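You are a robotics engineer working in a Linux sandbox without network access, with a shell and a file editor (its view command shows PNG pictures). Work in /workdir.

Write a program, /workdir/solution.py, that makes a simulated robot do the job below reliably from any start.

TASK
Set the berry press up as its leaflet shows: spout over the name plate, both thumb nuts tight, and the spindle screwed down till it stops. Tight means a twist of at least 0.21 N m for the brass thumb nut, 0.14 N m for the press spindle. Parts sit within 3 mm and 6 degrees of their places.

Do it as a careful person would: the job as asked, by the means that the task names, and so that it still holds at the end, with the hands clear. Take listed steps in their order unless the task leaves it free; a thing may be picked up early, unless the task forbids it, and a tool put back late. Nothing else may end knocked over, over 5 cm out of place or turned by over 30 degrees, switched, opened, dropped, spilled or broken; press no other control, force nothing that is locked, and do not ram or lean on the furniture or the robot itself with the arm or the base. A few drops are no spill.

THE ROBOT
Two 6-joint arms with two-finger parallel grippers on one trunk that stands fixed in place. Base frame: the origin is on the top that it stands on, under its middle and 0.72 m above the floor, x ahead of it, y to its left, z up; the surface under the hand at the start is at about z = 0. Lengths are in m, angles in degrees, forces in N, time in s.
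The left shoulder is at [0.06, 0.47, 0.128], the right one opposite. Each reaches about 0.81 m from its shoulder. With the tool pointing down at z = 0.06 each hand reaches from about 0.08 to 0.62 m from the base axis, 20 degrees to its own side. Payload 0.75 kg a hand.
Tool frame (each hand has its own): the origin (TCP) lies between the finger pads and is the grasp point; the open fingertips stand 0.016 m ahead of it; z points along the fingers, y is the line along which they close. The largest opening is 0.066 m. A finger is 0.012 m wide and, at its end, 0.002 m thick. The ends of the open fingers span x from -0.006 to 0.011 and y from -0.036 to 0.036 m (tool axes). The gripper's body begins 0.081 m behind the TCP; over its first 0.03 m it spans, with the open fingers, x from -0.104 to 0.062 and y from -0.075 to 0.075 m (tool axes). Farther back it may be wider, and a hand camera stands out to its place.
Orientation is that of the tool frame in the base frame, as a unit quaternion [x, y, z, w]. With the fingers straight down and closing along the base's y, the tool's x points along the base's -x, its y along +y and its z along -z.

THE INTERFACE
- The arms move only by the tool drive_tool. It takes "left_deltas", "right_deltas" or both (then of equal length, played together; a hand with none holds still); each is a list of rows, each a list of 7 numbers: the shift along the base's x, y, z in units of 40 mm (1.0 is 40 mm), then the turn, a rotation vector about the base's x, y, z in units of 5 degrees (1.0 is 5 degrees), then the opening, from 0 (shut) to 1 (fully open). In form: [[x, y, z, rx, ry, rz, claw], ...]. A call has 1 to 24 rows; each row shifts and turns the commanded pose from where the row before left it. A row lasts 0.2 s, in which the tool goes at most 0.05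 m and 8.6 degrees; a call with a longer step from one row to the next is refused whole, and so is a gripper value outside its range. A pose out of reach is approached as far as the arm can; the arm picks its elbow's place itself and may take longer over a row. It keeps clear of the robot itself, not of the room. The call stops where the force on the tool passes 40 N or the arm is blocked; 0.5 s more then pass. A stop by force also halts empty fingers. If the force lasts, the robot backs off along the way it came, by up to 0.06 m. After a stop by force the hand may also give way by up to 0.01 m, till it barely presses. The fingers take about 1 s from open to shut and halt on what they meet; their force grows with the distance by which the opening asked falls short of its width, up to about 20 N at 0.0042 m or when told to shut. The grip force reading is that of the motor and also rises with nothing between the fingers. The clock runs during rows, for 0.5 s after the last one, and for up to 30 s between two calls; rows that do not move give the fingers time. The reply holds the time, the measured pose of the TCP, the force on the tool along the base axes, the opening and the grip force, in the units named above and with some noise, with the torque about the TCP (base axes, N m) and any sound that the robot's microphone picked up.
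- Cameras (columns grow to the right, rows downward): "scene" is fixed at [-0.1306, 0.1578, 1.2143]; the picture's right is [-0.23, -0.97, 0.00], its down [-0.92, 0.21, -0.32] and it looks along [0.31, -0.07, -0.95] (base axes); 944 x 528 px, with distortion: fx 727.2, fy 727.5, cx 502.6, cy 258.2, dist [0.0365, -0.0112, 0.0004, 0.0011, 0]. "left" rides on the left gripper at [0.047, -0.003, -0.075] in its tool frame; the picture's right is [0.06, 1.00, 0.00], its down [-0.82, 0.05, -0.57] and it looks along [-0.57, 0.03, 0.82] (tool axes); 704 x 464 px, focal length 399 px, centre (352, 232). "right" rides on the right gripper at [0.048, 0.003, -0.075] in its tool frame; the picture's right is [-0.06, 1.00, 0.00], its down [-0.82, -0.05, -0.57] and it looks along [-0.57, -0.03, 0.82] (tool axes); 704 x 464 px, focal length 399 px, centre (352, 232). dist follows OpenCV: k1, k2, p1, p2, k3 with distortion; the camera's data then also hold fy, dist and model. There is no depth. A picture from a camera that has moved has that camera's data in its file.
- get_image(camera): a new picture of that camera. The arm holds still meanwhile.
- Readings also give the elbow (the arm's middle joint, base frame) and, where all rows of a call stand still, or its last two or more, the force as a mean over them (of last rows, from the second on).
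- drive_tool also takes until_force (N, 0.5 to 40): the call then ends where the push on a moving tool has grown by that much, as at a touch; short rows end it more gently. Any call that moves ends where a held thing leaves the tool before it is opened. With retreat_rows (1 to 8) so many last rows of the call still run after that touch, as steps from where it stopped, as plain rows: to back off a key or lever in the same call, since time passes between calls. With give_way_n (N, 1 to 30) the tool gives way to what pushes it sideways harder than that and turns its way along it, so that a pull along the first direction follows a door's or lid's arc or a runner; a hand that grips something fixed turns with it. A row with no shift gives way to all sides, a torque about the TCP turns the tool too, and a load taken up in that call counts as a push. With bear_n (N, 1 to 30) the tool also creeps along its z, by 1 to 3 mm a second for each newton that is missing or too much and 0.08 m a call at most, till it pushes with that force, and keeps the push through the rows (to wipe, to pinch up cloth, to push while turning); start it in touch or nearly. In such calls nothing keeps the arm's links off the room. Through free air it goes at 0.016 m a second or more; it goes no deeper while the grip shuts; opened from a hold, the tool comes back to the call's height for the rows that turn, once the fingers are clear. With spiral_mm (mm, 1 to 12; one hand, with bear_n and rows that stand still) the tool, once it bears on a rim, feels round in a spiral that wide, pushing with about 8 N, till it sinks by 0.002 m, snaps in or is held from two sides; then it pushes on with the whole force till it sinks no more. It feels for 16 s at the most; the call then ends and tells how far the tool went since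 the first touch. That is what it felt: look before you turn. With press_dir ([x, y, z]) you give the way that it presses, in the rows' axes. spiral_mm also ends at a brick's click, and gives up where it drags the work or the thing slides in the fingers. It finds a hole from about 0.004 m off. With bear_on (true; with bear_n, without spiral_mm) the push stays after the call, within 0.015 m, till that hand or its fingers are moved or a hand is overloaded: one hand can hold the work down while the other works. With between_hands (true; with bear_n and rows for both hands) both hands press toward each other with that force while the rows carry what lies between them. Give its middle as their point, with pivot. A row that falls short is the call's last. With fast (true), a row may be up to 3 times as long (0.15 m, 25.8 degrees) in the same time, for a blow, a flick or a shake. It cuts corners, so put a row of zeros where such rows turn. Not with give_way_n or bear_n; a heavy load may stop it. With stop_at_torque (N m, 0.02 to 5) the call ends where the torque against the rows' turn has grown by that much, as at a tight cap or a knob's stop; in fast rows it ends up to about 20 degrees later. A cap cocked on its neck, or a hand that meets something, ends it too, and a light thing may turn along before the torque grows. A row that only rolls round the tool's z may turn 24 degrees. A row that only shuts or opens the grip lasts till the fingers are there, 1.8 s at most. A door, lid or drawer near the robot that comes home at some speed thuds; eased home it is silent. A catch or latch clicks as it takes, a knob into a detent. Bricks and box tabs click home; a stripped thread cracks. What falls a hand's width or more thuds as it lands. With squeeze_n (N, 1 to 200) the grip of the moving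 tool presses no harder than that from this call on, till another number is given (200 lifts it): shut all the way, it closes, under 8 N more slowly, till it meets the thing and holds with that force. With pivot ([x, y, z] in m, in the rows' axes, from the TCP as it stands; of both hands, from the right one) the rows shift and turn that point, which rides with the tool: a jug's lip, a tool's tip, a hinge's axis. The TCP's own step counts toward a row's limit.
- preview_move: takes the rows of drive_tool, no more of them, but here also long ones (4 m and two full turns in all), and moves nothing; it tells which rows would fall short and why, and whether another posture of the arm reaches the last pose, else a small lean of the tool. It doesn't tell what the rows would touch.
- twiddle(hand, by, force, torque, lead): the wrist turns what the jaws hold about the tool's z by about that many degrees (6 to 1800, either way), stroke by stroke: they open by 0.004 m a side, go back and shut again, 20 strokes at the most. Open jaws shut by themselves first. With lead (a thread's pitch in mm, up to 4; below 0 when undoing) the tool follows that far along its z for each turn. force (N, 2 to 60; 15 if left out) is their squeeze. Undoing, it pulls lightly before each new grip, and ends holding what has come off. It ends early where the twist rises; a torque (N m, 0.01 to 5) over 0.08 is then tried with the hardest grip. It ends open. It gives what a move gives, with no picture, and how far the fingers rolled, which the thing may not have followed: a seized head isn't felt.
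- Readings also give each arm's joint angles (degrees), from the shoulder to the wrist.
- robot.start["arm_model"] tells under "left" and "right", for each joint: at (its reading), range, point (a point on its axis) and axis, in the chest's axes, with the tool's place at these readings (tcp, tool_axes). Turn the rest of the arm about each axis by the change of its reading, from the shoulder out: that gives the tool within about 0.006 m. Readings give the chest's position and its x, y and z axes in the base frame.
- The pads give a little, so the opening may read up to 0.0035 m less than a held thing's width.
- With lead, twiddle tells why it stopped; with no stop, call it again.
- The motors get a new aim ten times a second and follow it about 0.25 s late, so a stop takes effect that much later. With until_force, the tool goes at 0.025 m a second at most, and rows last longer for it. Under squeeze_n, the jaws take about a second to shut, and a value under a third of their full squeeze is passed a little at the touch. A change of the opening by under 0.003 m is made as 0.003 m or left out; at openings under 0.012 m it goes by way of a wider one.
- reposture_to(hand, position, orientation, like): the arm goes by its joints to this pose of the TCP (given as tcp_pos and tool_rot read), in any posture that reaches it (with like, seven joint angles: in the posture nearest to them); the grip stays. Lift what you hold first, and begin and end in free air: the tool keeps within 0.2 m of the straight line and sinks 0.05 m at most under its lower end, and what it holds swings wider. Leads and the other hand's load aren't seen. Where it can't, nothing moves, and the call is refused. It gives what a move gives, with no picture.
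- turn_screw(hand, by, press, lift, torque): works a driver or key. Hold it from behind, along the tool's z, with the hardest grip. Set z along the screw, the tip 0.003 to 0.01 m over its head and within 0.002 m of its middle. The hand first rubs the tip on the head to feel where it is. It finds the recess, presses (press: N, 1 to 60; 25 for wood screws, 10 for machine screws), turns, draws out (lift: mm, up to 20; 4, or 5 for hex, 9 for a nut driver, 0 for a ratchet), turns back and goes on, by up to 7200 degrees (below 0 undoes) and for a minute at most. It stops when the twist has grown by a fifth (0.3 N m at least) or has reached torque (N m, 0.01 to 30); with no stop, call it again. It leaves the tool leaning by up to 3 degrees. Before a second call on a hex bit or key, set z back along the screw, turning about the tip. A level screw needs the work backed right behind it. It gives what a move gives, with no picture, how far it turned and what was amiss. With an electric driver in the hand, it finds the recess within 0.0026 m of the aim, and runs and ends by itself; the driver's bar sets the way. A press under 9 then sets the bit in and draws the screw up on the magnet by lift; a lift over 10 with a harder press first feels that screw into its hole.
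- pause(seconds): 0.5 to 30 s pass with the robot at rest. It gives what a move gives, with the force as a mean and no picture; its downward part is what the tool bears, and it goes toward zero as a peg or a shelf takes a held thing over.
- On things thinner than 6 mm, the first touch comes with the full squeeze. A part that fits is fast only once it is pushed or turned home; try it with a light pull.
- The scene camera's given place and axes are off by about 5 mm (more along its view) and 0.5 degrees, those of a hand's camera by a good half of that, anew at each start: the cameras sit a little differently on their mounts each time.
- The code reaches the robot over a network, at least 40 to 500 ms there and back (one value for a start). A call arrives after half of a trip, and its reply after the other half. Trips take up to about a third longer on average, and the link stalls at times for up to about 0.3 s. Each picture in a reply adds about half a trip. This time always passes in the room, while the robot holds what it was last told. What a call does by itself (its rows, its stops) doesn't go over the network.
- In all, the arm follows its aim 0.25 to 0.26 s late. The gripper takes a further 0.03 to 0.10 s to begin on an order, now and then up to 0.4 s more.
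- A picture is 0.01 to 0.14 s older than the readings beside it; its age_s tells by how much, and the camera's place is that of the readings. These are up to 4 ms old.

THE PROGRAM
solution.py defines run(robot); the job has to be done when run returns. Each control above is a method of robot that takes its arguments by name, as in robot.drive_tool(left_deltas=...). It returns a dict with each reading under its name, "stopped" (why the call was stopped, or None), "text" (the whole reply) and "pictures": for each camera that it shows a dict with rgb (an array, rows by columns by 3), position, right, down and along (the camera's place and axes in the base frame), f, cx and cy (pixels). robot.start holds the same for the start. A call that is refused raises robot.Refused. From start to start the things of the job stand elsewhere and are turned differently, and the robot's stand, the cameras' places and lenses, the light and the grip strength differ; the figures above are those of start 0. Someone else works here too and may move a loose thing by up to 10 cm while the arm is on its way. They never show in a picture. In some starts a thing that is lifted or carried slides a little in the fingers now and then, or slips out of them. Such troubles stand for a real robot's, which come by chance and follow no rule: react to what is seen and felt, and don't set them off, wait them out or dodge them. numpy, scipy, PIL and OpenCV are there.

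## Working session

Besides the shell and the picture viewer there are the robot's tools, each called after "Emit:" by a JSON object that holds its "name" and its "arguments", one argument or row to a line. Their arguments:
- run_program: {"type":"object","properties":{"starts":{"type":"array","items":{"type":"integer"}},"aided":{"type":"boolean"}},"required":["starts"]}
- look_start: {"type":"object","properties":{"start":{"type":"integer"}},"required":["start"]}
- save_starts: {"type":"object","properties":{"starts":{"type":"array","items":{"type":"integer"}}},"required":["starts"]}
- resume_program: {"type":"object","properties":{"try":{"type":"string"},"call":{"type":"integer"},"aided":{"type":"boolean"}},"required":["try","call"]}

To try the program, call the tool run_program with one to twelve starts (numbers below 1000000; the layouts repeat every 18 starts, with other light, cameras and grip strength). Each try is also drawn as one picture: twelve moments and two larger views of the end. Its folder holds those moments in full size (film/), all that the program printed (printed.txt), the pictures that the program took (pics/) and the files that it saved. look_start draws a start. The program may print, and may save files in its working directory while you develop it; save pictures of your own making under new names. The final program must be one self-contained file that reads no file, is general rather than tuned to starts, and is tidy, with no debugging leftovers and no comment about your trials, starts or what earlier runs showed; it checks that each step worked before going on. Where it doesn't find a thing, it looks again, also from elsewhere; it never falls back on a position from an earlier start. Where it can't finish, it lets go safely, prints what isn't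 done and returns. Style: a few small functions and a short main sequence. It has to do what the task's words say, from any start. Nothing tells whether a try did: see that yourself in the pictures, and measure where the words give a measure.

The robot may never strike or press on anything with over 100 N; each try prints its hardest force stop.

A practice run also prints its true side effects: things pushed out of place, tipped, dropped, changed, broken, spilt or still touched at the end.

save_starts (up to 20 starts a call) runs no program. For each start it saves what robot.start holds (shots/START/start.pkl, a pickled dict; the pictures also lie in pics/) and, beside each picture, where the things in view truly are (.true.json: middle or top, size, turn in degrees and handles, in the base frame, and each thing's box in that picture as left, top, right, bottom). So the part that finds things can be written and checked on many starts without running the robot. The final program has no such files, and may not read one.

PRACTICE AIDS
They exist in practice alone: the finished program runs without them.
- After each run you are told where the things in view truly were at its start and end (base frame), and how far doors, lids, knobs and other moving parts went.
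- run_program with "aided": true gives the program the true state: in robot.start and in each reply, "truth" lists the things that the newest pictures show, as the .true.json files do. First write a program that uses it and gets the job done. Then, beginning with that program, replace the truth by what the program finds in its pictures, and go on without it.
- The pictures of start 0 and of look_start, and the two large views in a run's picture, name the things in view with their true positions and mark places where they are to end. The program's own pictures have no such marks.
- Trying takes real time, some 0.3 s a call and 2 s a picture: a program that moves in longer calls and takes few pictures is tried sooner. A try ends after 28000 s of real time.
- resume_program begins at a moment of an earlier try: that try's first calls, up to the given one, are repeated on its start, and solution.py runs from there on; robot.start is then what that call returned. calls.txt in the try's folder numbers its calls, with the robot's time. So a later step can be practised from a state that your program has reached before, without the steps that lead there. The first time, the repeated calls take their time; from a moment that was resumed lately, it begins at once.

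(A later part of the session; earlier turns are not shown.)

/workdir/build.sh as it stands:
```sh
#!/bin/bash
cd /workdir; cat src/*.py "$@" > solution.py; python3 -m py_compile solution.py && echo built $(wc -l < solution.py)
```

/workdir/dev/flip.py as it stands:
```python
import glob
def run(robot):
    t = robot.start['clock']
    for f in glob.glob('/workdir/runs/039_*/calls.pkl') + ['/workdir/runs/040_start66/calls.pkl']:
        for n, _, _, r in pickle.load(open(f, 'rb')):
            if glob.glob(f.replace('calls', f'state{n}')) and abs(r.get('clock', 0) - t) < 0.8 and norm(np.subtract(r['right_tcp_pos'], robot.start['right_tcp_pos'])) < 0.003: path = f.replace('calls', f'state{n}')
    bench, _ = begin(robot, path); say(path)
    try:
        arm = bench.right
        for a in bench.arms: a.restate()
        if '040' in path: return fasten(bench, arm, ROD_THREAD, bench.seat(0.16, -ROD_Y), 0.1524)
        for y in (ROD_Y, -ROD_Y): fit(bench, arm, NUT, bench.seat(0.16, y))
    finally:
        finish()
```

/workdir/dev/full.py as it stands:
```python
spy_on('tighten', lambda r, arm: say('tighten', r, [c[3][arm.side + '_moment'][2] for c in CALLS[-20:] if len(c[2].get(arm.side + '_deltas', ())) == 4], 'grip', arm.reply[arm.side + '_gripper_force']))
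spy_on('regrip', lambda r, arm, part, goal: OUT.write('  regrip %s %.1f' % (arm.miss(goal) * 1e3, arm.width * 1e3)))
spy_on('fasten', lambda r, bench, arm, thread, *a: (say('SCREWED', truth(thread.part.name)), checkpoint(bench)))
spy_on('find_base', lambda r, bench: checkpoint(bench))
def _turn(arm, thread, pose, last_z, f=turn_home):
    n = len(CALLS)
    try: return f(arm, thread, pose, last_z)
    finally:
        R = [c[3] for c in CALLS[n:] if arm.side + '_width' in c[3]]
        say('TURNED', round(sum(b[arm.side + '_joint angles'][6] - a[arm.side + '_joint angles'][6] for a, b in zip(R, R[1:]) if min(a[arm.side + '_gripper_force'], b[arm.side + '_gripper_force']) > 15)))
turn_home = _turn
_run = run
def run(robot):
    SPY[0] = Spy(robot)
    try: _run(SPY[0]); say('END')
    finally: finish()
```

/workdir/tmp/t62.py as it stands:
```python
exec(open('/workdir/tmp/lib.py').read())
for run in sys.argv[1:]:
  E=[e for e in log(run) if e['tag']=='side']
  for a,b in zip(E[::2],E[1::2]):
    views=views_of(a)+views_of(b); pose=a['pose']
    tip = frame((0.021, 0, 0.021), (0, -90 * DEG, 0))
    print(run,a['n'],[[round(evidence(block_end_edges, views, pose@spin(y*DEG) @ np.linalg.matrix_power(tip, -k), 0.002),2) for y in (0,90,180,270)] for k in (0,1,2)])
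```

View /workdir/tmp/m.png

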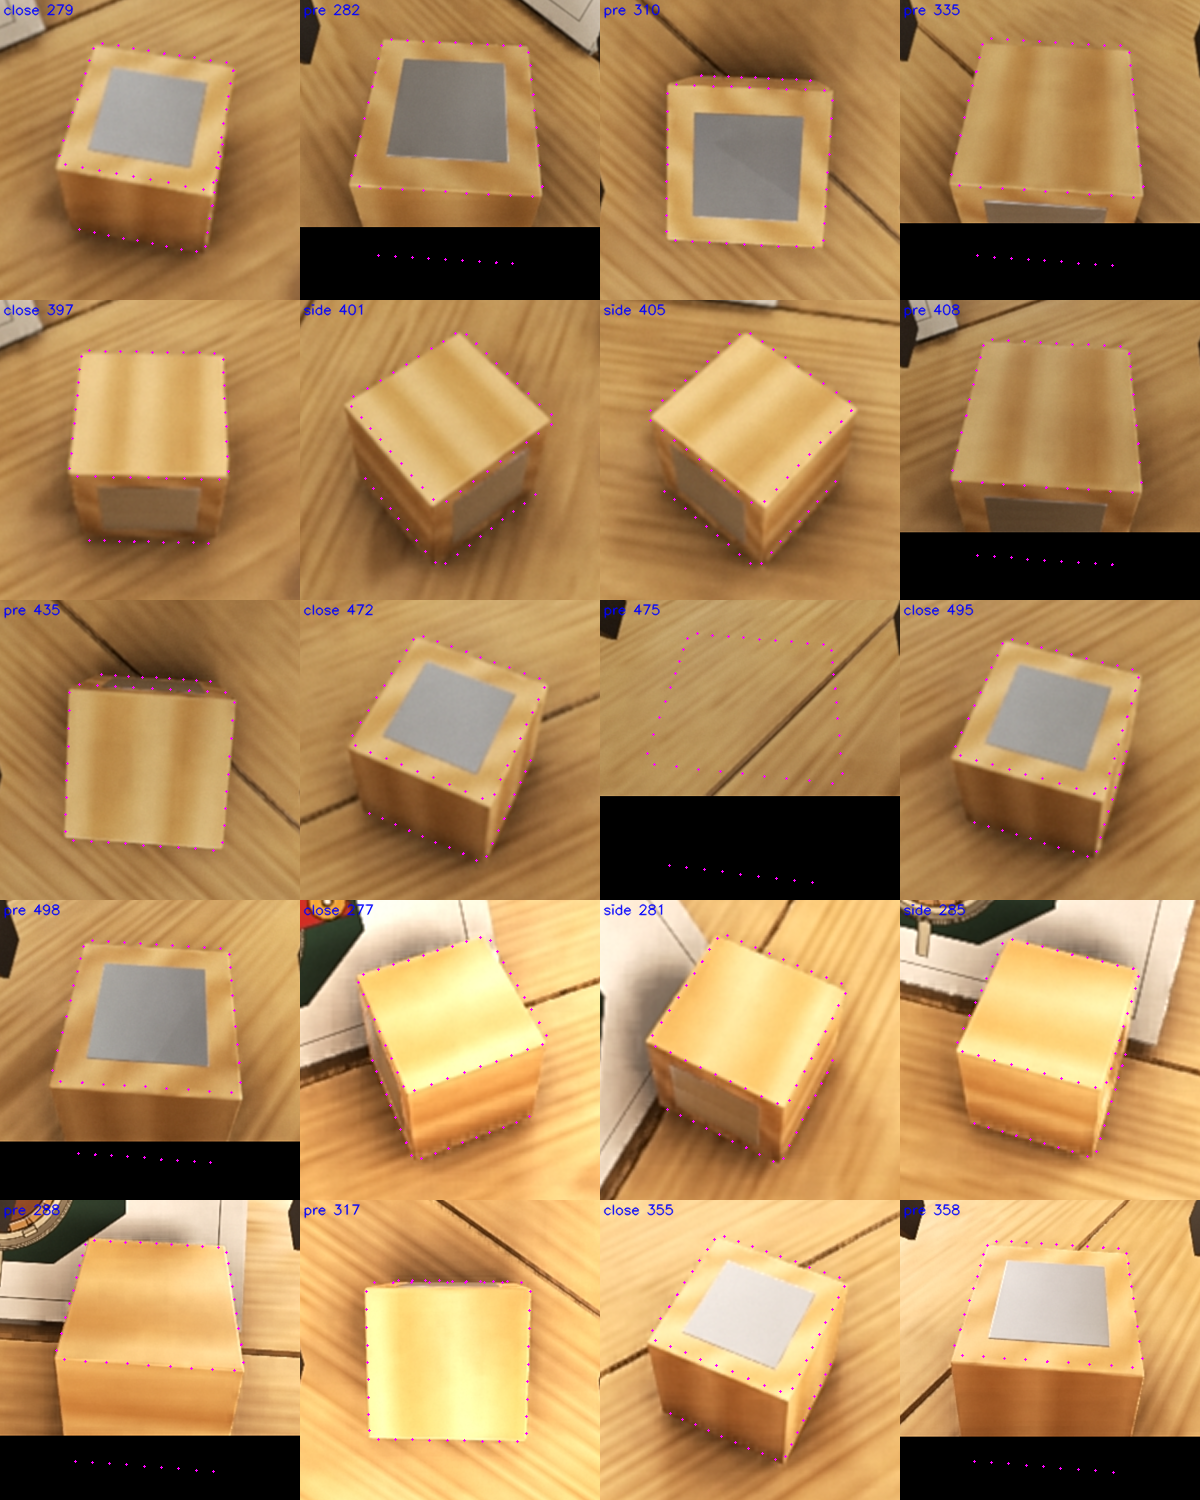

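```bash
cd /workdir && python3 tmp/t62.py 058_start74 059_start65 | sed 's/np.float64//g; s/[()]//g'
```

```text
058_start74 401 [[0.07, 0.07, 0.07, 0.07], [0.45, 0.64, 0.41, 0.26], [0.19, 0.19, 0.19, 0.19]]
059_start65 281 [[0.12, 0.12, 0.12, 0.12], [0.59, 0.18, 0.26, 0.29], [0.1, 0.1, 0.1, 0.1]]
```

Emit:
{"name": "resume_program", "arguments": {
  "try": "055_start75",
  "call": 249,
  "aided": true
}}

```text
start 75: the program ran to its end; ended at 859 s after 293 calls; force stops 0; side effects: none; picture: runs/060_start75/film.png
truly, at the start (base frame, m): juice pan middle [0.131, 0.238, 0.013], turned -80.0 degrees; slatted press drum middle [0.228, 0.396, 0.038], turned -100.0 degrees; pressing plate middle [0.37, 0.37, 0.018], turned -100.0 degrees; pressure block middle [0.326, 0.144, 0.02], turned -109.0 degrees; red yoke middle [0.119, -0.186, 0.012], turned -95.0 degrees; oak column middle [0.32, -0.279, 0.082], turned -85.0 degrees; oak column middle [0.325, -0.339, 0.082], turned -85.0 degrees; press spindle middle [0.332, -0.424, 0.047], turned -85.0 degrees; brass thumb nut middle [0.266, -0.16, 0.008], turned -116.0 degrees; brass thumb nut middle [0.204, -0.233, 0.008], turned -59.0 degrees; spindle holder middle [0.327, -0.354, 0.023], turned -85.0 degrees; carousel leaflet middle [0.489, -0.429, 0.133], turned 88.0 degrees; press leaflet middle [0.533, 0.404, 0.133], turned -92.0 degrees
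truly, at the end (base frame, m): juice pan middle [0.219, 0.003, 0.037], turned -94.0 degrees; slatted press drum middle [0.234, 0.0, 0.066], turned -166.0 degrees; pressing plate middle [0.234, 0.0, 0.096], turned -109.0 degrees; pressure block middle [0.234, 0.0, 0.11], turned -3.0 degrees; red yoke middle [0.119, -0.186, 0.012], turned -95.0 degrees; oak column middle [0.32, -0.279, 0.082], turned -85.0 degrees; oak column middle [0.325, -0.339, 0.082], turned -85.0 degrees; press spindle middle [0.332, -0.424, 0.047], turned -85.0 degrees; brass thumb nut middle [0.266, -0.16, 0.008], turned -116.0 degrees; brass thumb nut middle [0.204, -0.233, 0.008], turned -59.0 degrees; spindle holder middle [0.327, -0.354, 0.023], turned -85.0 degrees
Trying again: the block was not found.
Trying again: the block was not found.
```

```bash
cd /workdir && cut -c1-170 runs/060_start75/dev.txt | grep -v -E "lower|plan|gripped|gauge" | sed -n '/TUMBLED/,$p;'; ./build.sh dev/dev.py dev/flip.py
```

```text
[349 555s] TUMBLED [([0.058, 0.213, 0.02], 111.0, 180)]
[359 570s] survey block:(416 310 0.43),(414 287 0.41),(414 263 0.39)
[359 570s] PRINT Trying again: the block was not found.
[371 586s] survey block:(446 595 0.33),(430 321 0.30),(436 467 0.29)
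[371 586s] PRINT Trying again: the block was not found.
[385 608s] survey block:(52 213 0.98),(187 -176 0.57),(56 227 0.57)
[389 620s] close [-0.4 -1.3  2.1 -0.1  0.  -0.2] 0.81
[400 643s] pre-grasp [-2.3 -2.7 -2.5  0.   0.1 -0.2] 0.79
[424 681s] RESTOOD [([0.065, 0.211, 0.02], -70.0, 180)]
[427 686s] pre-grasp [ 3.   0.8 -1.8 -0.  -0.2  0.5] 0.85
[449 716s] RESTOOD [([0.062, 0.218, 0.021], -70.0, 90)]
[452 723s] pre-grasp [ 3.7 -6.1 -1.1 -0.   1.2  0.3] 0.85
[474 753s] RESTOOD [([0.06, 0.215, 0.02], -67.0, 0)]
[485 771s] survey block:(54 215 1.07),(430 599 0.42),(417 404 0.41)
[489 782s] close [-0.8 -1.8  1.5  0.   0.1  1.8] 0.89
[492 786s] pre-grasp [ 1.2 -0.4 -1.7 -0.1  0.3  0.1] 0.87
[542 859s] PLACED block [-0.5 -1.  89.1  0.8 -0.2 -0.4] [([0.234, 0.0, 0.11], -3.0, 0)]
built 1457
```

Emit:
{"name": "resume_program", "arguments": {
  "try": "040_start66",
  "call": 721
}}

```text
start 66: the program ran to its end; ended at 1421 s after 222 calls; force stops 0; side effects: none; picture: runs/061_start66/film.png
truly, at the start (base frame, m): juice pan middle [0.107, 0.227, 0.013], turned -105.0 degrees; slatted press drum middle [0.234, 0.434, 0.038], turned -72.0 degrees; pressing plate middle [0.372, 0.339, 0.018], turned -87.0 degrees; pressure block middle [0.37, 0.22, 0.02], turned -45.0 degrees; red yoke middle [0.121, -0.177, 0.012], turned -94.0 degrees; oak column middle [0.366, -0.192, 0.082], turned -86.0 degrees; oak column middle [0.37, -0.252, 0.082], turned -86.0 degrees; press spindle middle [0.377, -0.337, 0.047], turned -86.0 degrees; brass thumb nut middle [0.296, -0.234, 0.008], turned -72.0 degrees; brass thumb nut middle [0.28, -0.178, 0.008], turned -72.0 degrees; spindle holder middle [0.371, -0.267, 0.023], turned -86.0 degrees
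truly, at the end (base frame, m): juice pan middle [0.238, 0.009, 0.037], turned -89.0 degrees; slatted press drum middle [0.253, 0.011, 0.066], turned -134.0 degrees; pressing plate middle [0.252, 0.011, 0.096], turned -87.0 degrees; pressure block middle [0.252, 0.011, 0.11], turned 2.0 degrees; red yoke middle [0.252, 0.01, 0.148], turned -88.0 degrees; oak column middle [0.25, 0.099, 0.08], turned -20.0 degrees; oak column middle [0.254, -0.077, 0.08], turned -53.0 degrees; press spindle middle [0.376, -0.337, 0.047], turned -85.0 degrees; brass thumb nut middle [0.255, -0.078, 0.162], turned 37.0 degrees; brass thumb nut middle [0.25, 0.098, 0.162], turned -95.0 degrees; spindle holder middle [0.371, -0.267, 0.023], turned -85.0 degrees
```

```bash
cd /workdir; rm -rf src_062; cp -r src src_062; ./build.sh dev/dev.py dev/full.py; ls runs | tail -3; df -h /workdir | tail -1
```

```text
built 1459
059_start65
060_start75
061_start66
/dev/vda        252G   15G   67G  19% /
```

Emit:
{"name": "run_program", "arguments": {
  "starts": [76,78,79,80,81,82,83,84,85,86,87,88]
}}

```text
start 76: the program ran to its end; ended at 1737 s after 1019 calls; force stops 0; side effects: none; picture: runs/062_start76/film.png
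truly, at the start (base frame, m): juice pan middle [0.14, 0.194, 0.013], turned -85.0 degrees; slatted press drum middle [0.307, 0.401, 0.038], turned -80.0 degrees; pressing plate middle [0.433, 0.289, 0.018], turned -109.0 degrees; pressure block middle [0.333, 0.16, 0.02], turned -61.0 degrees; red yoke middle [0.126, -0.149, 0.012], turned -94.0 degrees; oak column middle [0.298, -0.278, 0.082], turned -101.0 degrees; oak column middle [0.286, -0.337, 0.082], turned -101.0 degrees; press spindle middle [0.27, -0.42, 0.047], turned -101.0 degrees; brass thumb nut middle [0.294, -0.192, 0.008], turned -64.0 degrees; brass thumb nut middle [0.176, -0.289, 0.008], turned -94.0 degrees; spindle holder middle [0.283, -0.351, 0.023], turned -101.0 degrees; carousel leaflet middle [0.425, -0.47, 0.133], turned 78.0 degrees; sheep turntable middle [0.645, -0.291, 0.084], turned 78.0 degrees; press leaflet middle [0.605, 0.308, 0.133], turned -102.0 degrees
truly, at the end (base frame, m): juice pan middle [0.231, 0.0, 0.037], turned -102.0 degrees; slatted press drum middle [0.246, -0.002, 0.066], turned -125.0 degrees; pressing plate middle [0.245, -0.003, 0.096], turned -135.0 degrees; pressure block middle [0.246, -0.003, 0.11], turned -12.0 degrees; red yoke middle [0.246, -0.004, 0.148], turned -102.0 degrees; oak column middle [0.264, 0.082, 0.08], turned -40.0 degrees; oak column middle [0.228, -0.09, 0.08], turned -8.0 degrees; press spindle middle [0.246, -0.004, 0.174], turned -115.0 degrees; brass thumb nut middle [0.228, -0.089, 0.162], turned -61.0 degrees; brass thumb nut middle [0.264, 0.083, 0.162], turned -44.0 degrees; spindle holder middle [0.283, -0.352, 0.023], turned -101.0 degrees; carousel leaflet middle [0.425, -0.47, 0.133], turned 78.0 degrees

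start 78: the program ran to its end; ended at 1666 s after 999 calls; force stops 0; side effects: none; picture: runs/062_start78/film.png
truly, at the start (base frame, m): juice pan middle [0.137, 0.166, 0.013], turned -91.0 degrees; slatted press drum middle [0.216, 0.419, 0.038], turned -119.0 degrees; pressing plate middle [0.303, 0.22, 0.018], turned -99.0 degrees; pressure block middle [0.439, 0.134, 0.02], turned -124.0 degrees; red yoke middle [0.133, -0.23, 0.012], turned -111.0 degrees; oak column middle [0.324, -0.256, 0.082], turned -106.0 degrees; oak column middle [0.307, -0.314, 0.082], turned -106.0 degrees; press spindle middle [0.283, -0.396, 0.047], turned -106.0 degrees; brass thumb nut middle [0.257, -0.172, 0.008], turned -111.0 degrees; brass thumb nut middle [0.227, -0.242, 0.008], turned -132.0 degrees; carousel leaflet middle [0.471, -0.45, 0.133], turned 83.0 degrees; spindle holder middle [0.303, -0.329, 0.023], turned -106.0 degrees; green cross middle [0.656, -0.413, 0.006], turned 128.0 degrees; sheep turntable middle [0.677, -0.255, 0.084], turned 83.0 degrees
truly, at the end (base frame, m): juice pan middle [0.241, 0.005, 0.037], turned -98.0 degrees; slatted press drum middle [0.258, 0.002, 0.066], turned -168.0 degrees; pressing plate middle [0.258, 0.002, 0.096], turned -106.0 degrees; pressure block middle [0.258, 0.001, 0.11], turned -98.0 degrees; red yoke middle [0.257, 0.001, 0.148], turned -97.0 degrees; oak column middle [0.269, 0.09, 0.08], turned -54.0 degrees; oak column middle [0.246, -0.085, 0.08], turned -68.0 degrees; press spindle middle [0.257, 0.001, 0.174], turned 120.0 degrees; brass thumb nut middle [0.269, 0.089, 0.162], turned -72.0 degrees; brass thumb nut middle [0.246, -0.085, 0.162], turned -74.0 degrees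; spindle holder middle [0.303, -0.328, 0.023], turned -106.0 degrees
Trying again: the yoke is not under the hand.

start 79: the program ran to its end; ended at 1753 s after 1044 calls; force stops 0; side effects: none; picture: runs/062_start79/film.png
truly, at the start (base frame, m): juice pan middle [0.119, 0.168, 0.013], turned -114.0 degrees; slatted press drum middle [0.282, 0.393, 0.038], turned -123.0 degrees; pressing plate middle [0.381, 0.367, 0.018], turned -91.0 degrees; pressure block middle [0.35, 0.163, 0.02], turned -52.0 degrees; red yoke middle [0.1, -0.171, 0.012], turned -103.0 degrees; oak column middle [0.34, -0.237, 0.082], turned -87.0 degrees; oak column middle [0.343, -0.296, 0.082], turned -87.0 degrees; press spindle middle [0.347, -0.381, 0.047], turned -87.0 degrees; brass thumb nut middle [0.24, -0.217, 0.008], turned -90.0 degrees; brass thumb nut middle [0.18, -0.286, 0.008], turned -67.0 degrees; spindle holder middle [0.343, -0.311, 0.023], turned -87.0 degrees; carousel leaflet middle [0.528, -0.417, 0.133], turned 90.0 degrees
truly, at the end (base frame, m): juice pan middle [0.241, 0.004, 0.037], turned -92.0 degrees; slatted press drum middle [0.256, 0.003, 0.066], turned 163.0 degrees; pressing plate middle [0.256, 0.001, 0.096], turned -91.0 degrees; pressure block middle [0.256, 0.001, 0.11], turned 0.0 degrees; red yoke middle [0.255, 0.002, 0.148], turned -90.0 degrees; oak column middle [0.256, -0.085, 0.08], turned -11.0 degrees; oak column middle [0.256, 0.09, 0.08], turned -114.0 degrees; press spindle middle [0.255, 0.002, 0.174], turned -60.0 degrees; brass thumb nut middle [0.256, -0.086, 0.162], turned -56.0 degrees; brass thumb nut middle [0.255, 0.09, 0.162], turned -111.0 degrees; spindle holder middle [0.343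, -0.312, 0.023], turned -87.0 degrees
Trying again: the yoke is not under the hand.

start 80: the program ran to its end; ended at 1468 s after 948 calls; force stops 0; side effects: none; picture: runs/062_start80/film.png
truly, at the start (base frame, m): juice pan middle [0.149, 0.177, 0.013], turned -126.0 degrees; slatted press drum middle [0.279, 0.394, 0.038], turned -112.0 degrees; pressing plate middle [0.4, 0.315, 0.018], turned -95.0 degrees; pressure block middle [0.359, 0.107, 0.02], turned -65.0 degrees; red yoke middle [0.119, -0.133, 0.012], turned -61.0 degrees; oak column middle [0.31, -0.303, 0.082], turned -98.0 degrees; oak column middle [0.302, -0.363, 0.082], turned -98.0 degrees; press spindle middle [0.291, -0.447, 0.047], turned -98.0 degrees; brass thumb nut middle [0.24, -0.199, 0.008], turned -71.0 degrees; brass thumb nut middle [0.215, -0.273, 0.008], turned -88.0 degrees; spindle holder middle [0.3, -0.378, 0.023], turned -98.0 degrees; carousel leaflet middle [0.471, -0.463, 0.133], turned 83.0 degrees
truly, at the end (base frame, m): juice pan middle [0.234, -0.014, 0.037], turned -98.0 degrees; slatted press drum middle [0.248, -0.015, 0.066], turned -167.0 degrees; pressing plate middle [0.249, -0.015, 0.096], turned -117.0 degrees; pressure block middle [0.249, -0.015, 0.11], turned 83.0 degrees; red yoke middle [0.25, -0.015, 0.148], turned -97.0 degrees; oak column middle [0.24, -0.102, 0.08], turned -120.0 degrees; oak column middle [0.26, 0.073, 0.08], turned -134.0 degrees; press spindle middle [0.25, -0.015, 0.174], turned -68.0 degrees; brass thumb nut middle [0.26, 0.073, 0.162], turned -39.0 degrees; brass thumb nut middle [0.24, -0.102, 0.162], turned -39.0 degrees; spindle holder middle [0.3, -0.379, 0.023], turned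 -98.0 degrees

start 81: the program ran to its end; ended at 2035 s after 1066 calls; force stops 0; side effects: none; picture: runs/062_start81/film.png
truly, at the start (base frame, m): juice pan middle [0.155, 0.226, 0.013], turned -116.0 degrees; slatted press drum middle [0.287, 0.374, 0.038], turned -110.0 degrees; pressing plate middle [0.419, 0.269, 0.018], turned -120.0 degrees; pressure block middle [0.399, 0.167, 0.02], turned -112.0 degrees; red yoke middle [0.078, -0.231, 0.012], turned -76.0 degrees; oak column middle [0.279, -0.31, 0.082], turned -115.0 degrees; oak column middle [0.253, -0.364, 0.082], turned -115.0 degrees; press spindle middle [0.218, -0.441, 0.047], turned -115.0 degrees; brass thumb nut middle [0.315, -0.181, 0.008], turned -124.0 degrees; brass thumb nut middle [0.168, -0.316, 0.008], turned -125.0 degrees; carousel leaflet middle [0.387, -0.519, 0.133], turned 76.0 degrees; spindle holder middle [0.247, -0.378, 0.023], turned -115.0 degrees; sheep turntable middle [0.614, -0.349, 0.084], turned 76.0 degrees; green cross middle [0.575, -0.504, 0.006], turned 121.0 degrees; press leaflet middle [0.608, 0.292, 0.133], turned -104.0 degrees
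truly, at the end (base frame, m): juice pan middle [0.212, -0.043, 0.037], turned -107.0 degrees; slatted press drum middle [0.226, -0.046, 0.066], turned -155.0 degrees; pressing plate middle [0.226, -0.047, 0.096], turned -147.0 degrees; pressure block middle [0.225, -0.046, 0.11], turned -103.0 degrees; red yoke middle [0.226, -0.046, 0.148], turned -104.0 degrees; oak column middle [0.248, 0.039, 0.08], turned -39.0 degrees; oak column middle [0.205, -0.131, 0.08], turned -38.0 degrees; press spindle middle [0.226, -0.046, 0.174], turned -103.0 degrees; brass thumb nut middle [0.205, -0.131, 0.162], turned -33.0 degrees; brass thumb nut middle [0.247, 0.04, 0.162], turned -82.0 degrees; spindle holder middle [0.248, -0.378, 0.023], turned -115.0 degrees; carousel leaflet middle [0.387, -0.519, 0.133], turned 76.0 degrees
Trying again: the pan is not under the hand.

start 82: the program ran to its end; ended at 1756 s after 1090 calls; force stops 0; side effects: none; picture: runs/062_start82/film.png
truly, at the start (base frame, m): juice pan middle [0.177, 0.225, 0.013], turned -115.0 degrees; slatted press drum middle [0.231, 0.439, 0.038], turned -70.0 degrees; pressing plate middle [0.355, 0.37, 0.018], turned -96.0 degrees; pressure block middle [0.439, 0.102, 0.02], turned -60.0 degrees; red yoke middle [0.1, -0.119, 0.012], turned -76.0 degrees; oak column middle [0.287, -0.228, 0.082], turned -88.0 degrees; oak column middle [0.289, -0.288, 0.082], turned -88.0 degrees; press spindle middle [0.292, -0.373, 0.047], turned -88.0 degrees; brass thumb nut middle [0.346, -0.138, 0.008], turned -115.0 degrees; brass thumb nut middle [0.128, -0.282, 0.008], turned -88.0 degrees; spindle holder middle [0.29, -0.303, 0.023], turned -88.0 degrees
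truly, at the end (base frame, m): juice pan middle [0.236, 0.013, 0.037], turned -101.0 degrees; slatted press drum middle [0.252, 0.006, 0.066], turned -152.0 degrees; pressing plate middle [0.252, 0.005, 0.096], turned -134.0 degrees; pressure block middle [0.252, 0.004, 0.11], turned -10.0 degrees; red yoke middle [0.252, 0.01, 0.148], turned -101.0 degrees; oak column middle [0.236, -0.076, 0.08], turned -75.0 degrees; oak column middle [0.269, 0.097, 0.08], turned -108.0 degrees; press spindle middle [0.252, 0.01, 0.174], turned -55.0 degrees; brass thumb nut middle [0.236, -0.076, 0.162], turned -16.0 degrees; brass thumb nut middle [0.269, 0.097, 0.162], turned 162.0 degrees; spindle holder middle [0.289, -0.303, 0.023], turned -88.0 degrees; carousel leaflet middle [0.441, -0.452, 0.133], turned 79.0 degrees
Trying again: the drum is no longer where it was seen.
Trying again: the drum was not found.

start 83: the program ran to its end; ended at 1523 s after 926 calls; force stops 0; side effects: none; picture: runs/062_start83/film.png
truly, at the start (base frame, m): juice pan middle [0.192, 0.155, 0.013], turned -97.0 degrees; slatted press drum middle [0.279, 0.376, 0.038], turned -113.0 degrees; pressing plate middle [0.395, 0.247, 0.018], turned -86.0 degrees; pressure block middle [0.36, 0.131, 0.02], turned -112.0 degrees; red yoke middle [0.083, -0.216, 0.012], turned -80.0 degrees; oak column middle [0.305, -0.301, 0.082], turned -110.0 degrees; oak column middle [0.284, -0.358, 0.082], turned -110.0 degrees; press spindle middle [0.255, -0.438, 0.047], turned -110.0 degrees; brass thumb nut middle [0.208, -0.27, 0.008], turned -65.0 degrees; brass thumb nut middle [0.184, -0.335, 0.008], turned -72.0 degrees; spindle holder middle [0.279, -0.372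, 0.023], turned -110.0 degrees; press leaflet middle [0.62, 0.305, 0.133], turned -101.0 degrees; carousel leaflet middle [0.435, -0.514, 0.133], turned 79.0 degrees; sheep turntable middle [0.654, -0.334, 0.084], turned 79.0 degrees
truly, at the end (base frame, m): juice pan middle [0.239, -0.046, 0.037], turned -103.0 degrees; slatted press drum middle [0.253, -0.05, 0.066], turned 165.0 degrees; pressing plate middle [0.253, -0.05, 0.096], turned -112.0 degrees; pressure block middle [0.252, -0.05, 0.11], turned -102.0 degrees; red yoke middle [0.253, -0.05, 0.148], turned -101.0 degrees; oak column middle [0.27, 0.037, 0.08], turned -58.0 degrees; oak column middle [0.236, -0.135, 0.08], turned -77.0 degrees; press spindle middle [0.253, -0.05, 0.174], turned -117.0 degrees; brass thumb nut middle [0.236, -0.135, 0.162], turned -15.0 degrees; brass thumb nut middle [0.271, 0.038, 0.162], turned -30.0 degrees; spindle holder middle [0.279, -0.372, 0.023], turned -110.0 degrees; carousel leaflet middle [0.435, -0.514, 0.133], turned 79.0 degrees

start 84: the program ran to its end; ended at 1658 s after 954 calls; force stops 0; side effects: none; picture: runs/062_start84/film.png
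truly, at the start (base frame, m): juice pan middle [0.107, 0.227, 0.013], turned -105.0 degrees; slatted press drum middle [0.234, 0.434, 0.038], turned -72.0 degrees; pressing plate middle [0.372, 0.339, 0.018], turned -87.0 degrees; pressure block middle [0.37, 0.22, 0.02], turned -45.0 degrees; red yoke middle [0.121, -0.177, 0.012], turned -94.0 degrees; oak column middle [0.366, -0.192, 0.082], turned -86.0 degrees; oak column middle [0.37, -0.252, 0.082], turned -86.0 degrees; press spindle middle [0.377, -0.337, 0.047], turned -86.0 degrees; brass thumb nut middle [0.296, -0.234, 0.008], turned -72.0 degrees; brass thumb nut middle [0.28, -0.178, 0.008], turned -72.0 degrees; spindle holder middle [0.371, -0.267, 0.023], turned -86.0 degrees; carousel leaflet middle [0.535, -0.402, 0.133], turned 92.0 degrees
truly, at the end (base frame, m): juice pan middle [0.235, 0.01, 0.037], turned -89.0 degrees; slatted press drum middle [0.253, 0.01, 0.066], turned -163.0 degrees; pressing plate middle [0.253, 0.01, 0.096], turned -87.0 degrees; pressure block middle [0.253, 0.009, 0.11], turned 2.0 degrees; red yoke middle [0.253, 0.01, 0.148], turned -88.0 degrees; oak column middle [0.25, 0.099, 0.08], turned -24.0 degrees; oak column middle [0.255, -0.077, 0.08], turned -55.0 degrees; press spindle middle [0.253, 0.01, 0.174], turned -43.0 degrees; brass thumb nut middle [0.25, 0.098, 0.162], turned -5.0 degrees; brass thumb nut middle [0.255, -0.078, 0.162], turned 29.0 degrees; spindle holder middle [0.369, -0.268, 0.023], turned -86.0 degrees

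start 85: the program did not end by itself; ended at 1604 s after 848 calls; force stops 0; side effects: none; picture: runs/062_start85/film.png
truly, at the start (base frame, m): juice pan middle [0.258, 0.221, 0.013], turned -75.0 degrees; slatted press drum middle [0.275, 0.453, 0.038], turned -97.0 degrees; pressing plate middle [0.413, 0.379, 0.018], turned -117.0 degrees; pressure block middle [0.407, 0.13, 0.02], turned -95.0 degrees; red yoke middle [0.153, -0.245, 0.012], turned -110.0 degrees; oak column middle [0.337, -0.246, 0.082], turned -96.0 degrees; oak column middle [0.33, -0.306, 0.082], turned -96.0 degrees; press spindle middle [0.321, -0.39, 0.047], turned -96.0 degrees; brass thumb nut middle [0.207, -0.107, 0.008], turned -104.0 degrees; brass thumb nut middle [0.244, -0.263, 0.008], turned -127.0 degrees; spindle holder middle [0.328, -0.321, 0.023], turned -96.0 degrees
truly, at the end (base frame, m): juice pan middle [0.249, 0.021, 0.037], turned -96.0 degrees; slatted press drum middle [0.265, 0.021, 0.066], turned -148.0 degrees; pressing plate middle [0.266, 0.02, 0.096], turned -158.0 degrees; pressure block middle [0.265, 0.021, 0.11], turned -97.0 degrees; red yoke middle [0.266, 0.02, 0.148], turned -96.0 degrees; oak column middle [0.256, -0.066, 0.08], turned -13.0 degrees; oak column middle [0.275, 0.108, 0.08], turned -108.0 degrees; press spindle middle [0.32, -0.391, 0.047], turned -96.0 degrees; brass thumb nut middle [0.256, -0.066, 0.162], turned -102.0 degrees; brass thumb nut middle [0.276, 0.108, 0.162], turned -73.0 degrees; spindle holder middle [0.327, -0.321, 0.023], turned -96.0 degrees; carousel leaflet middle [0.488, -0.427, 0.133], turned 84.0 degrees
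Trying again: the drum is not under the hand.
Trying again: the nut slipped out of the fingers.

start 86: the program ran to its end; ended at 1598 s after 973 calls; force stops 0; side effects: none; picture: runs/062_start86/film.png
truly, at the start (base frame, m): juice pan middle [0.21, 0.195, 0.013], turned -94.0 degrees; slatted press drum middle [0.291, 0.416, 0.038], turned -115.0 degrees; pressing plate middle [0.377, 0.36, 0.018], turned -104.0 degrees; pressure block middle [0.344, 0.257, 0.02], turned -96.0 degrees; red yoke middle [0.193, -0.24, 0.012], turned -75.0 degrees; oak column middle [0.38, -0.223, 0.082], turned -98.0 degrees; oak column middle [0.371, -0.282, 0.082], turned -98.0 degrees; press spindle middle [0.359, -0.366, 0.047], turned -98.0 degrees; brass thumb nut middle [0.285, -0.199, 0.008], turned -92.0 degrees; brass thumb nut middle [0.275, -0.329, 0.008], turned -91.0 degrees; spindle holder middle [0.369, -0.297, 0.023], turned -98.0 degrees; carousel leaflet middle [0.534, -0.405, 0.133], turned 90.0 degrees
truly, at the end (base frame, m): juice pan middle [0.246, 0.016, 0.037], turned -91.0 degrees; slatted press drum middle [0.261, 0.016, 0.066], turned 163.0 degrees; pressing plate middle [0.262, 0.015, 0.096], turned -119.0 degrees; pressure block middle [0.261, 0.016, 0.11], turned -90.0 degrees; red yoke middle [0.262, 0.015, 0.148], turned -90.0 degrees; oak column middle [0.262, -0.072, 0.08], turned -69.0 degrees; oak column middle [0.262, 0.104, 0.08], turned -127.0 degrees; press spindle middle [0.262, 0.015, 0.174], turned -105.0 degrees; brass thumb nut middle [0.262, 0.103, 0.162], turned -52.0 degrees; brass thumb nut middle [0.262, -0.073, 0.162], turned -51.0 degrees; spindle holder middle [0.369, -0.297,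 0.023], turned -98.0 degrees

start 87: the program ran to its end; ended at 1629 s after 1000 calls; force stops 0; side effects: none; picture: runs/062_start87/film.png
truly, at the start (base frame, m): juice pan middle [0.125, 0.211, 0.013], turned -128.0 degrees; slatted press drum middle [0.277, 0.366, 0.038], turned -110.0 degrees; pressing plate middle [0.377, 0.256, 0.018], turned -105.0 degrees; pressure block middle [0.396, 0.085, 0.02], turned -89.0 degrees; red yoke middle [0.006, -0.25, 0.012], turned -108.0 degrees; oak column middle [0.26, -0.241, 0.082], turned -116.0 degrees; oak column middle [0.234, -0.295, 0.082], turned -116.0 degrees; press spindle middle [0.197, -0.371, 0.047], turned -116.0 degrees; brass thumb nut middle [0.142, -0.176, 0.008], turned -66.0 degrees; brass thumb nut middle [0.113, -0.291, 0.008], turned -105.0 degrees; spindle holder middle [0.227, -0.308, 0.023], turned -116.0 degrees; press leaflet middle [0.563, 0.322, 0.133], turned -103.0 degrees; carousel leaflet middle [0.362, -0.494, 0.133], turned 77.0 degrees; sheep turntable middle [0.585, -0.318, 0.084], turned 77.0 degrees
truly, at the end (base frame, m): juice pan middle [0.176, -0.022, 0.037], turned -103.0 degrees; slatted press drum middle [0.189, -0.024, 0.066], turned -127.0 degrees; pressing plate middle [0.189, -0.024, 0.096], turned -123.0 degrees; pressure block middle [0.19, -0.024, 0.11], turned -103.0 degrees; red yoke middle [0.189, -0.025, 0.148], turned -102.0 degrees; oak column middle [0.209, 0.062, 0.08], turned -40.0 degrees; oak column middle [0.17, -0.11, 0.08], turned -80.0 degrees; press spindle middle [0.189, -0.025, 0.174], turned -103.0 degrees; brass thumb nut middle [0.209, 0.061, 0.162], turned -31.0 degrees; brass thumb nut middle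 [0.17, -0.11, 0.162], turned -104.0 degrees; spindle holder middle [0.227, -0.308, 0.023], turned -116.0 degrees; carousel leaflet middle [0.362, -0.494, 0.133], turned 77.0 degrees

start 88: the program ran to its end; ended at 1827 s after 975 calls; force stops 0; side effects: none; picture: runs/062_start88/film.png
truly, at the start (base frame, m): juice pan middle [0.151, 0.215, 0.013], turned -130.0 degrees; slatted press drum middle [0.299, 0.382, 0.038], turned -85.0 degrees; pressing plate middle [0.406, 0.25, 0.018], turned -100.0 degrees; pressure block middle [0.403, 0.166, 0.02], turned -101.0 degrees; red yoke middle [0.062, -0.202, 0.012], turned -86.0 degrees; oak column middle [0.301, -0.254, 0.082], turned -103.0 degrees; oak column middle [0.288, -0.313, 0.082], turned -103.0 degrees; press spindle middle [0.269, -0.396, 0.047], turned -103.0 degrees; brass thumb nut middle [0.211, -0.21, 0.008], turned -85.0 degrees; brass thumb nut middle [0.16, -0.219, 0.008], turned -96.0 degrees; spindle holder middle [0.284, -0.327, 0.023], turned -103.0 degrees; carousel leaflet middle [0.442, -0.491, 0.133], turned 82.0 degrees
truly, at the end (base frame, m): juice pan middle [0.218, -0.032, 0.037], turned -99.0 degrees; slatted press drum middle [0.233, -0.035, 0.066], turned -150.0 degrees; pressing plate middle [0.233, -0.036, 0.096], turned -108.0 degrees; pressure block middle [0.232, -0.036, 0.11], turned -98.0 degrees; red yoke middle [0.234, -0.037, 0.148], turned -98.0 degrees; oak column middle [0.246, 0.051, 0.08], turned -69.0 degrees; oak column middle [0.221, -0.123, 0.08], turned -69.0 degrees; press spindle middle [0.234, -0.037, 0.174], turned -99.0 degrees; brass thumb nut middle [0.221, -0.123, 0.162], turned -45.0 degrees; brass thumb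 nut middle [0.247, 0.051, 0.162], turned -12.0 degrees; spindle holder middle [0.284, -0.327, 0.023], turned -103.0 degrees; carousel leaflet middle [0.442, -0.491, 0.133], turned 82.0 degrees
```

```bash
cd /workdir; ls -la --time-style=full-iso runs/062_start85 | head -40; cat runs/062_start85/printed.txt; tail -5 runs/062_start85/dev.txt | cut -c1-250; tail -4 runs/062_start85/calls.txt | cut -c1-200; free -g; nproc
```

```text
total 2160
drwxr-xr-x   4 agent agent    4096 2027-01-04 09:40:21.528949968 +0000 .
drwxr-xr-x 138 agent agent    4096 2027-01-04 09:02:54.360855186 +0000 ..
-rw-r--r--   1 agent agent   19459 1970-01-01 00:00:00.000000000 +0000 calls.txt
-rw-r--r--   1 agent agent   11321 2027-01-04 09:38:20.080944846 +0000 dev.txt
drwxr-xr-x   2 agent agent    4096 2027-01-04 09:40:21.476949966 +0000 film
-rw-r--r--   1 agent agent 1968308 1970-01-01 00:00:00.000000000 +0000 film.png
drwxr-xr-x   2 agent agent   20480 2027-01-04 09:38:37.649768813 +0000 pics
-rw-r--r--   1 agent agent      96 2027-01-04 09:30:39.248925409 +0000 printed.txt
-rw-r--r--   1 agent agent   71321 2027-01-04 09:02:17.289394688 +0000 solution.py
-rw-r--r--   1 agent agent    6777 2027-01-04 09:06:35.351802379 +0000 state100.pkl
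-rw-r--r--   1 agent agent    6939 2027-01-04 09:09:57.558185658 +0000 state188.pkl
-rw-r--r--   1 agent agent    7091 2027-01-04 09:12:17.936262754 +0000 state254.pkl
-rw-r--r--   1 agent agent    7252 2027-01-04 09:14:42.547851848 +0000 state319.pkl
-rw-r--r--   1 agent agent    6599 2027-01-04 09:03:39.689887836 +0000 state39.pkl
-rw-r--r--   1 agent agent    7418 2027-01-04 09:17:26.870789061 +0000 state393.pkl
-rw-r--r--   1 agent agent    7585 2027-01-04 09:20:15.035876112 +0000 state466.pkl
-rw-r--r--   1 agent agent    7741 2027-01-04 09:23:05.417011758 +0000 state534.pkl
-rw-r--r--   1 agent agent    7902 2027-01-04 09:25:29.659280738 +0000 state598.pkl
-rw-r--r--   1 agent agent    7900 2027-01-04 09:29:48.445557087 +0000 state674.pkl
-rw-r--r--   1 agent agent    8066 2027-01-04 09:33:30.122632802 +0000 state767.pkl
-rw-r--r--   1 agent agent    8068 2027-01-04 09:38:20.084944846 +0000 state839.pkl
Trying again: the drum is not under the hand.
Trying again: the nut slipped out of the fingers.
  regrip [-1.  -0.1  0.5] 28.5[820 1549s] tighten 0.34 [0.1, 0.18, 0.24, 0.32, 0.27, 0.34] grip 32.6
  regrip [-1.3 -0.2  0.5] 28.5[825 1557s] tighten 0.34 [0.1, 0.18, 0.24, 0.32, 0.27, 0.34, 0.25, 0.34] grip 32.6
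[825 1557s] TURNED 2157
[836 1575s] gauge nut moved [-0.2  0.4  1.2 -0.2 -1.8  3.5] at [ -0.2 -87.6 153.5  -0.   -1.8  10.4] 0.86
[839 1588s] SCREWED []
845 1599.3 s drive_tool
846 1599.7 s get_image
847 1602.7 s drive_tool
848 1603.1 s get_image
               total        used        free      shared  buff/cache   available
Mem:               3           0           3           0           0           3
Swap:              0           0           0
2
```

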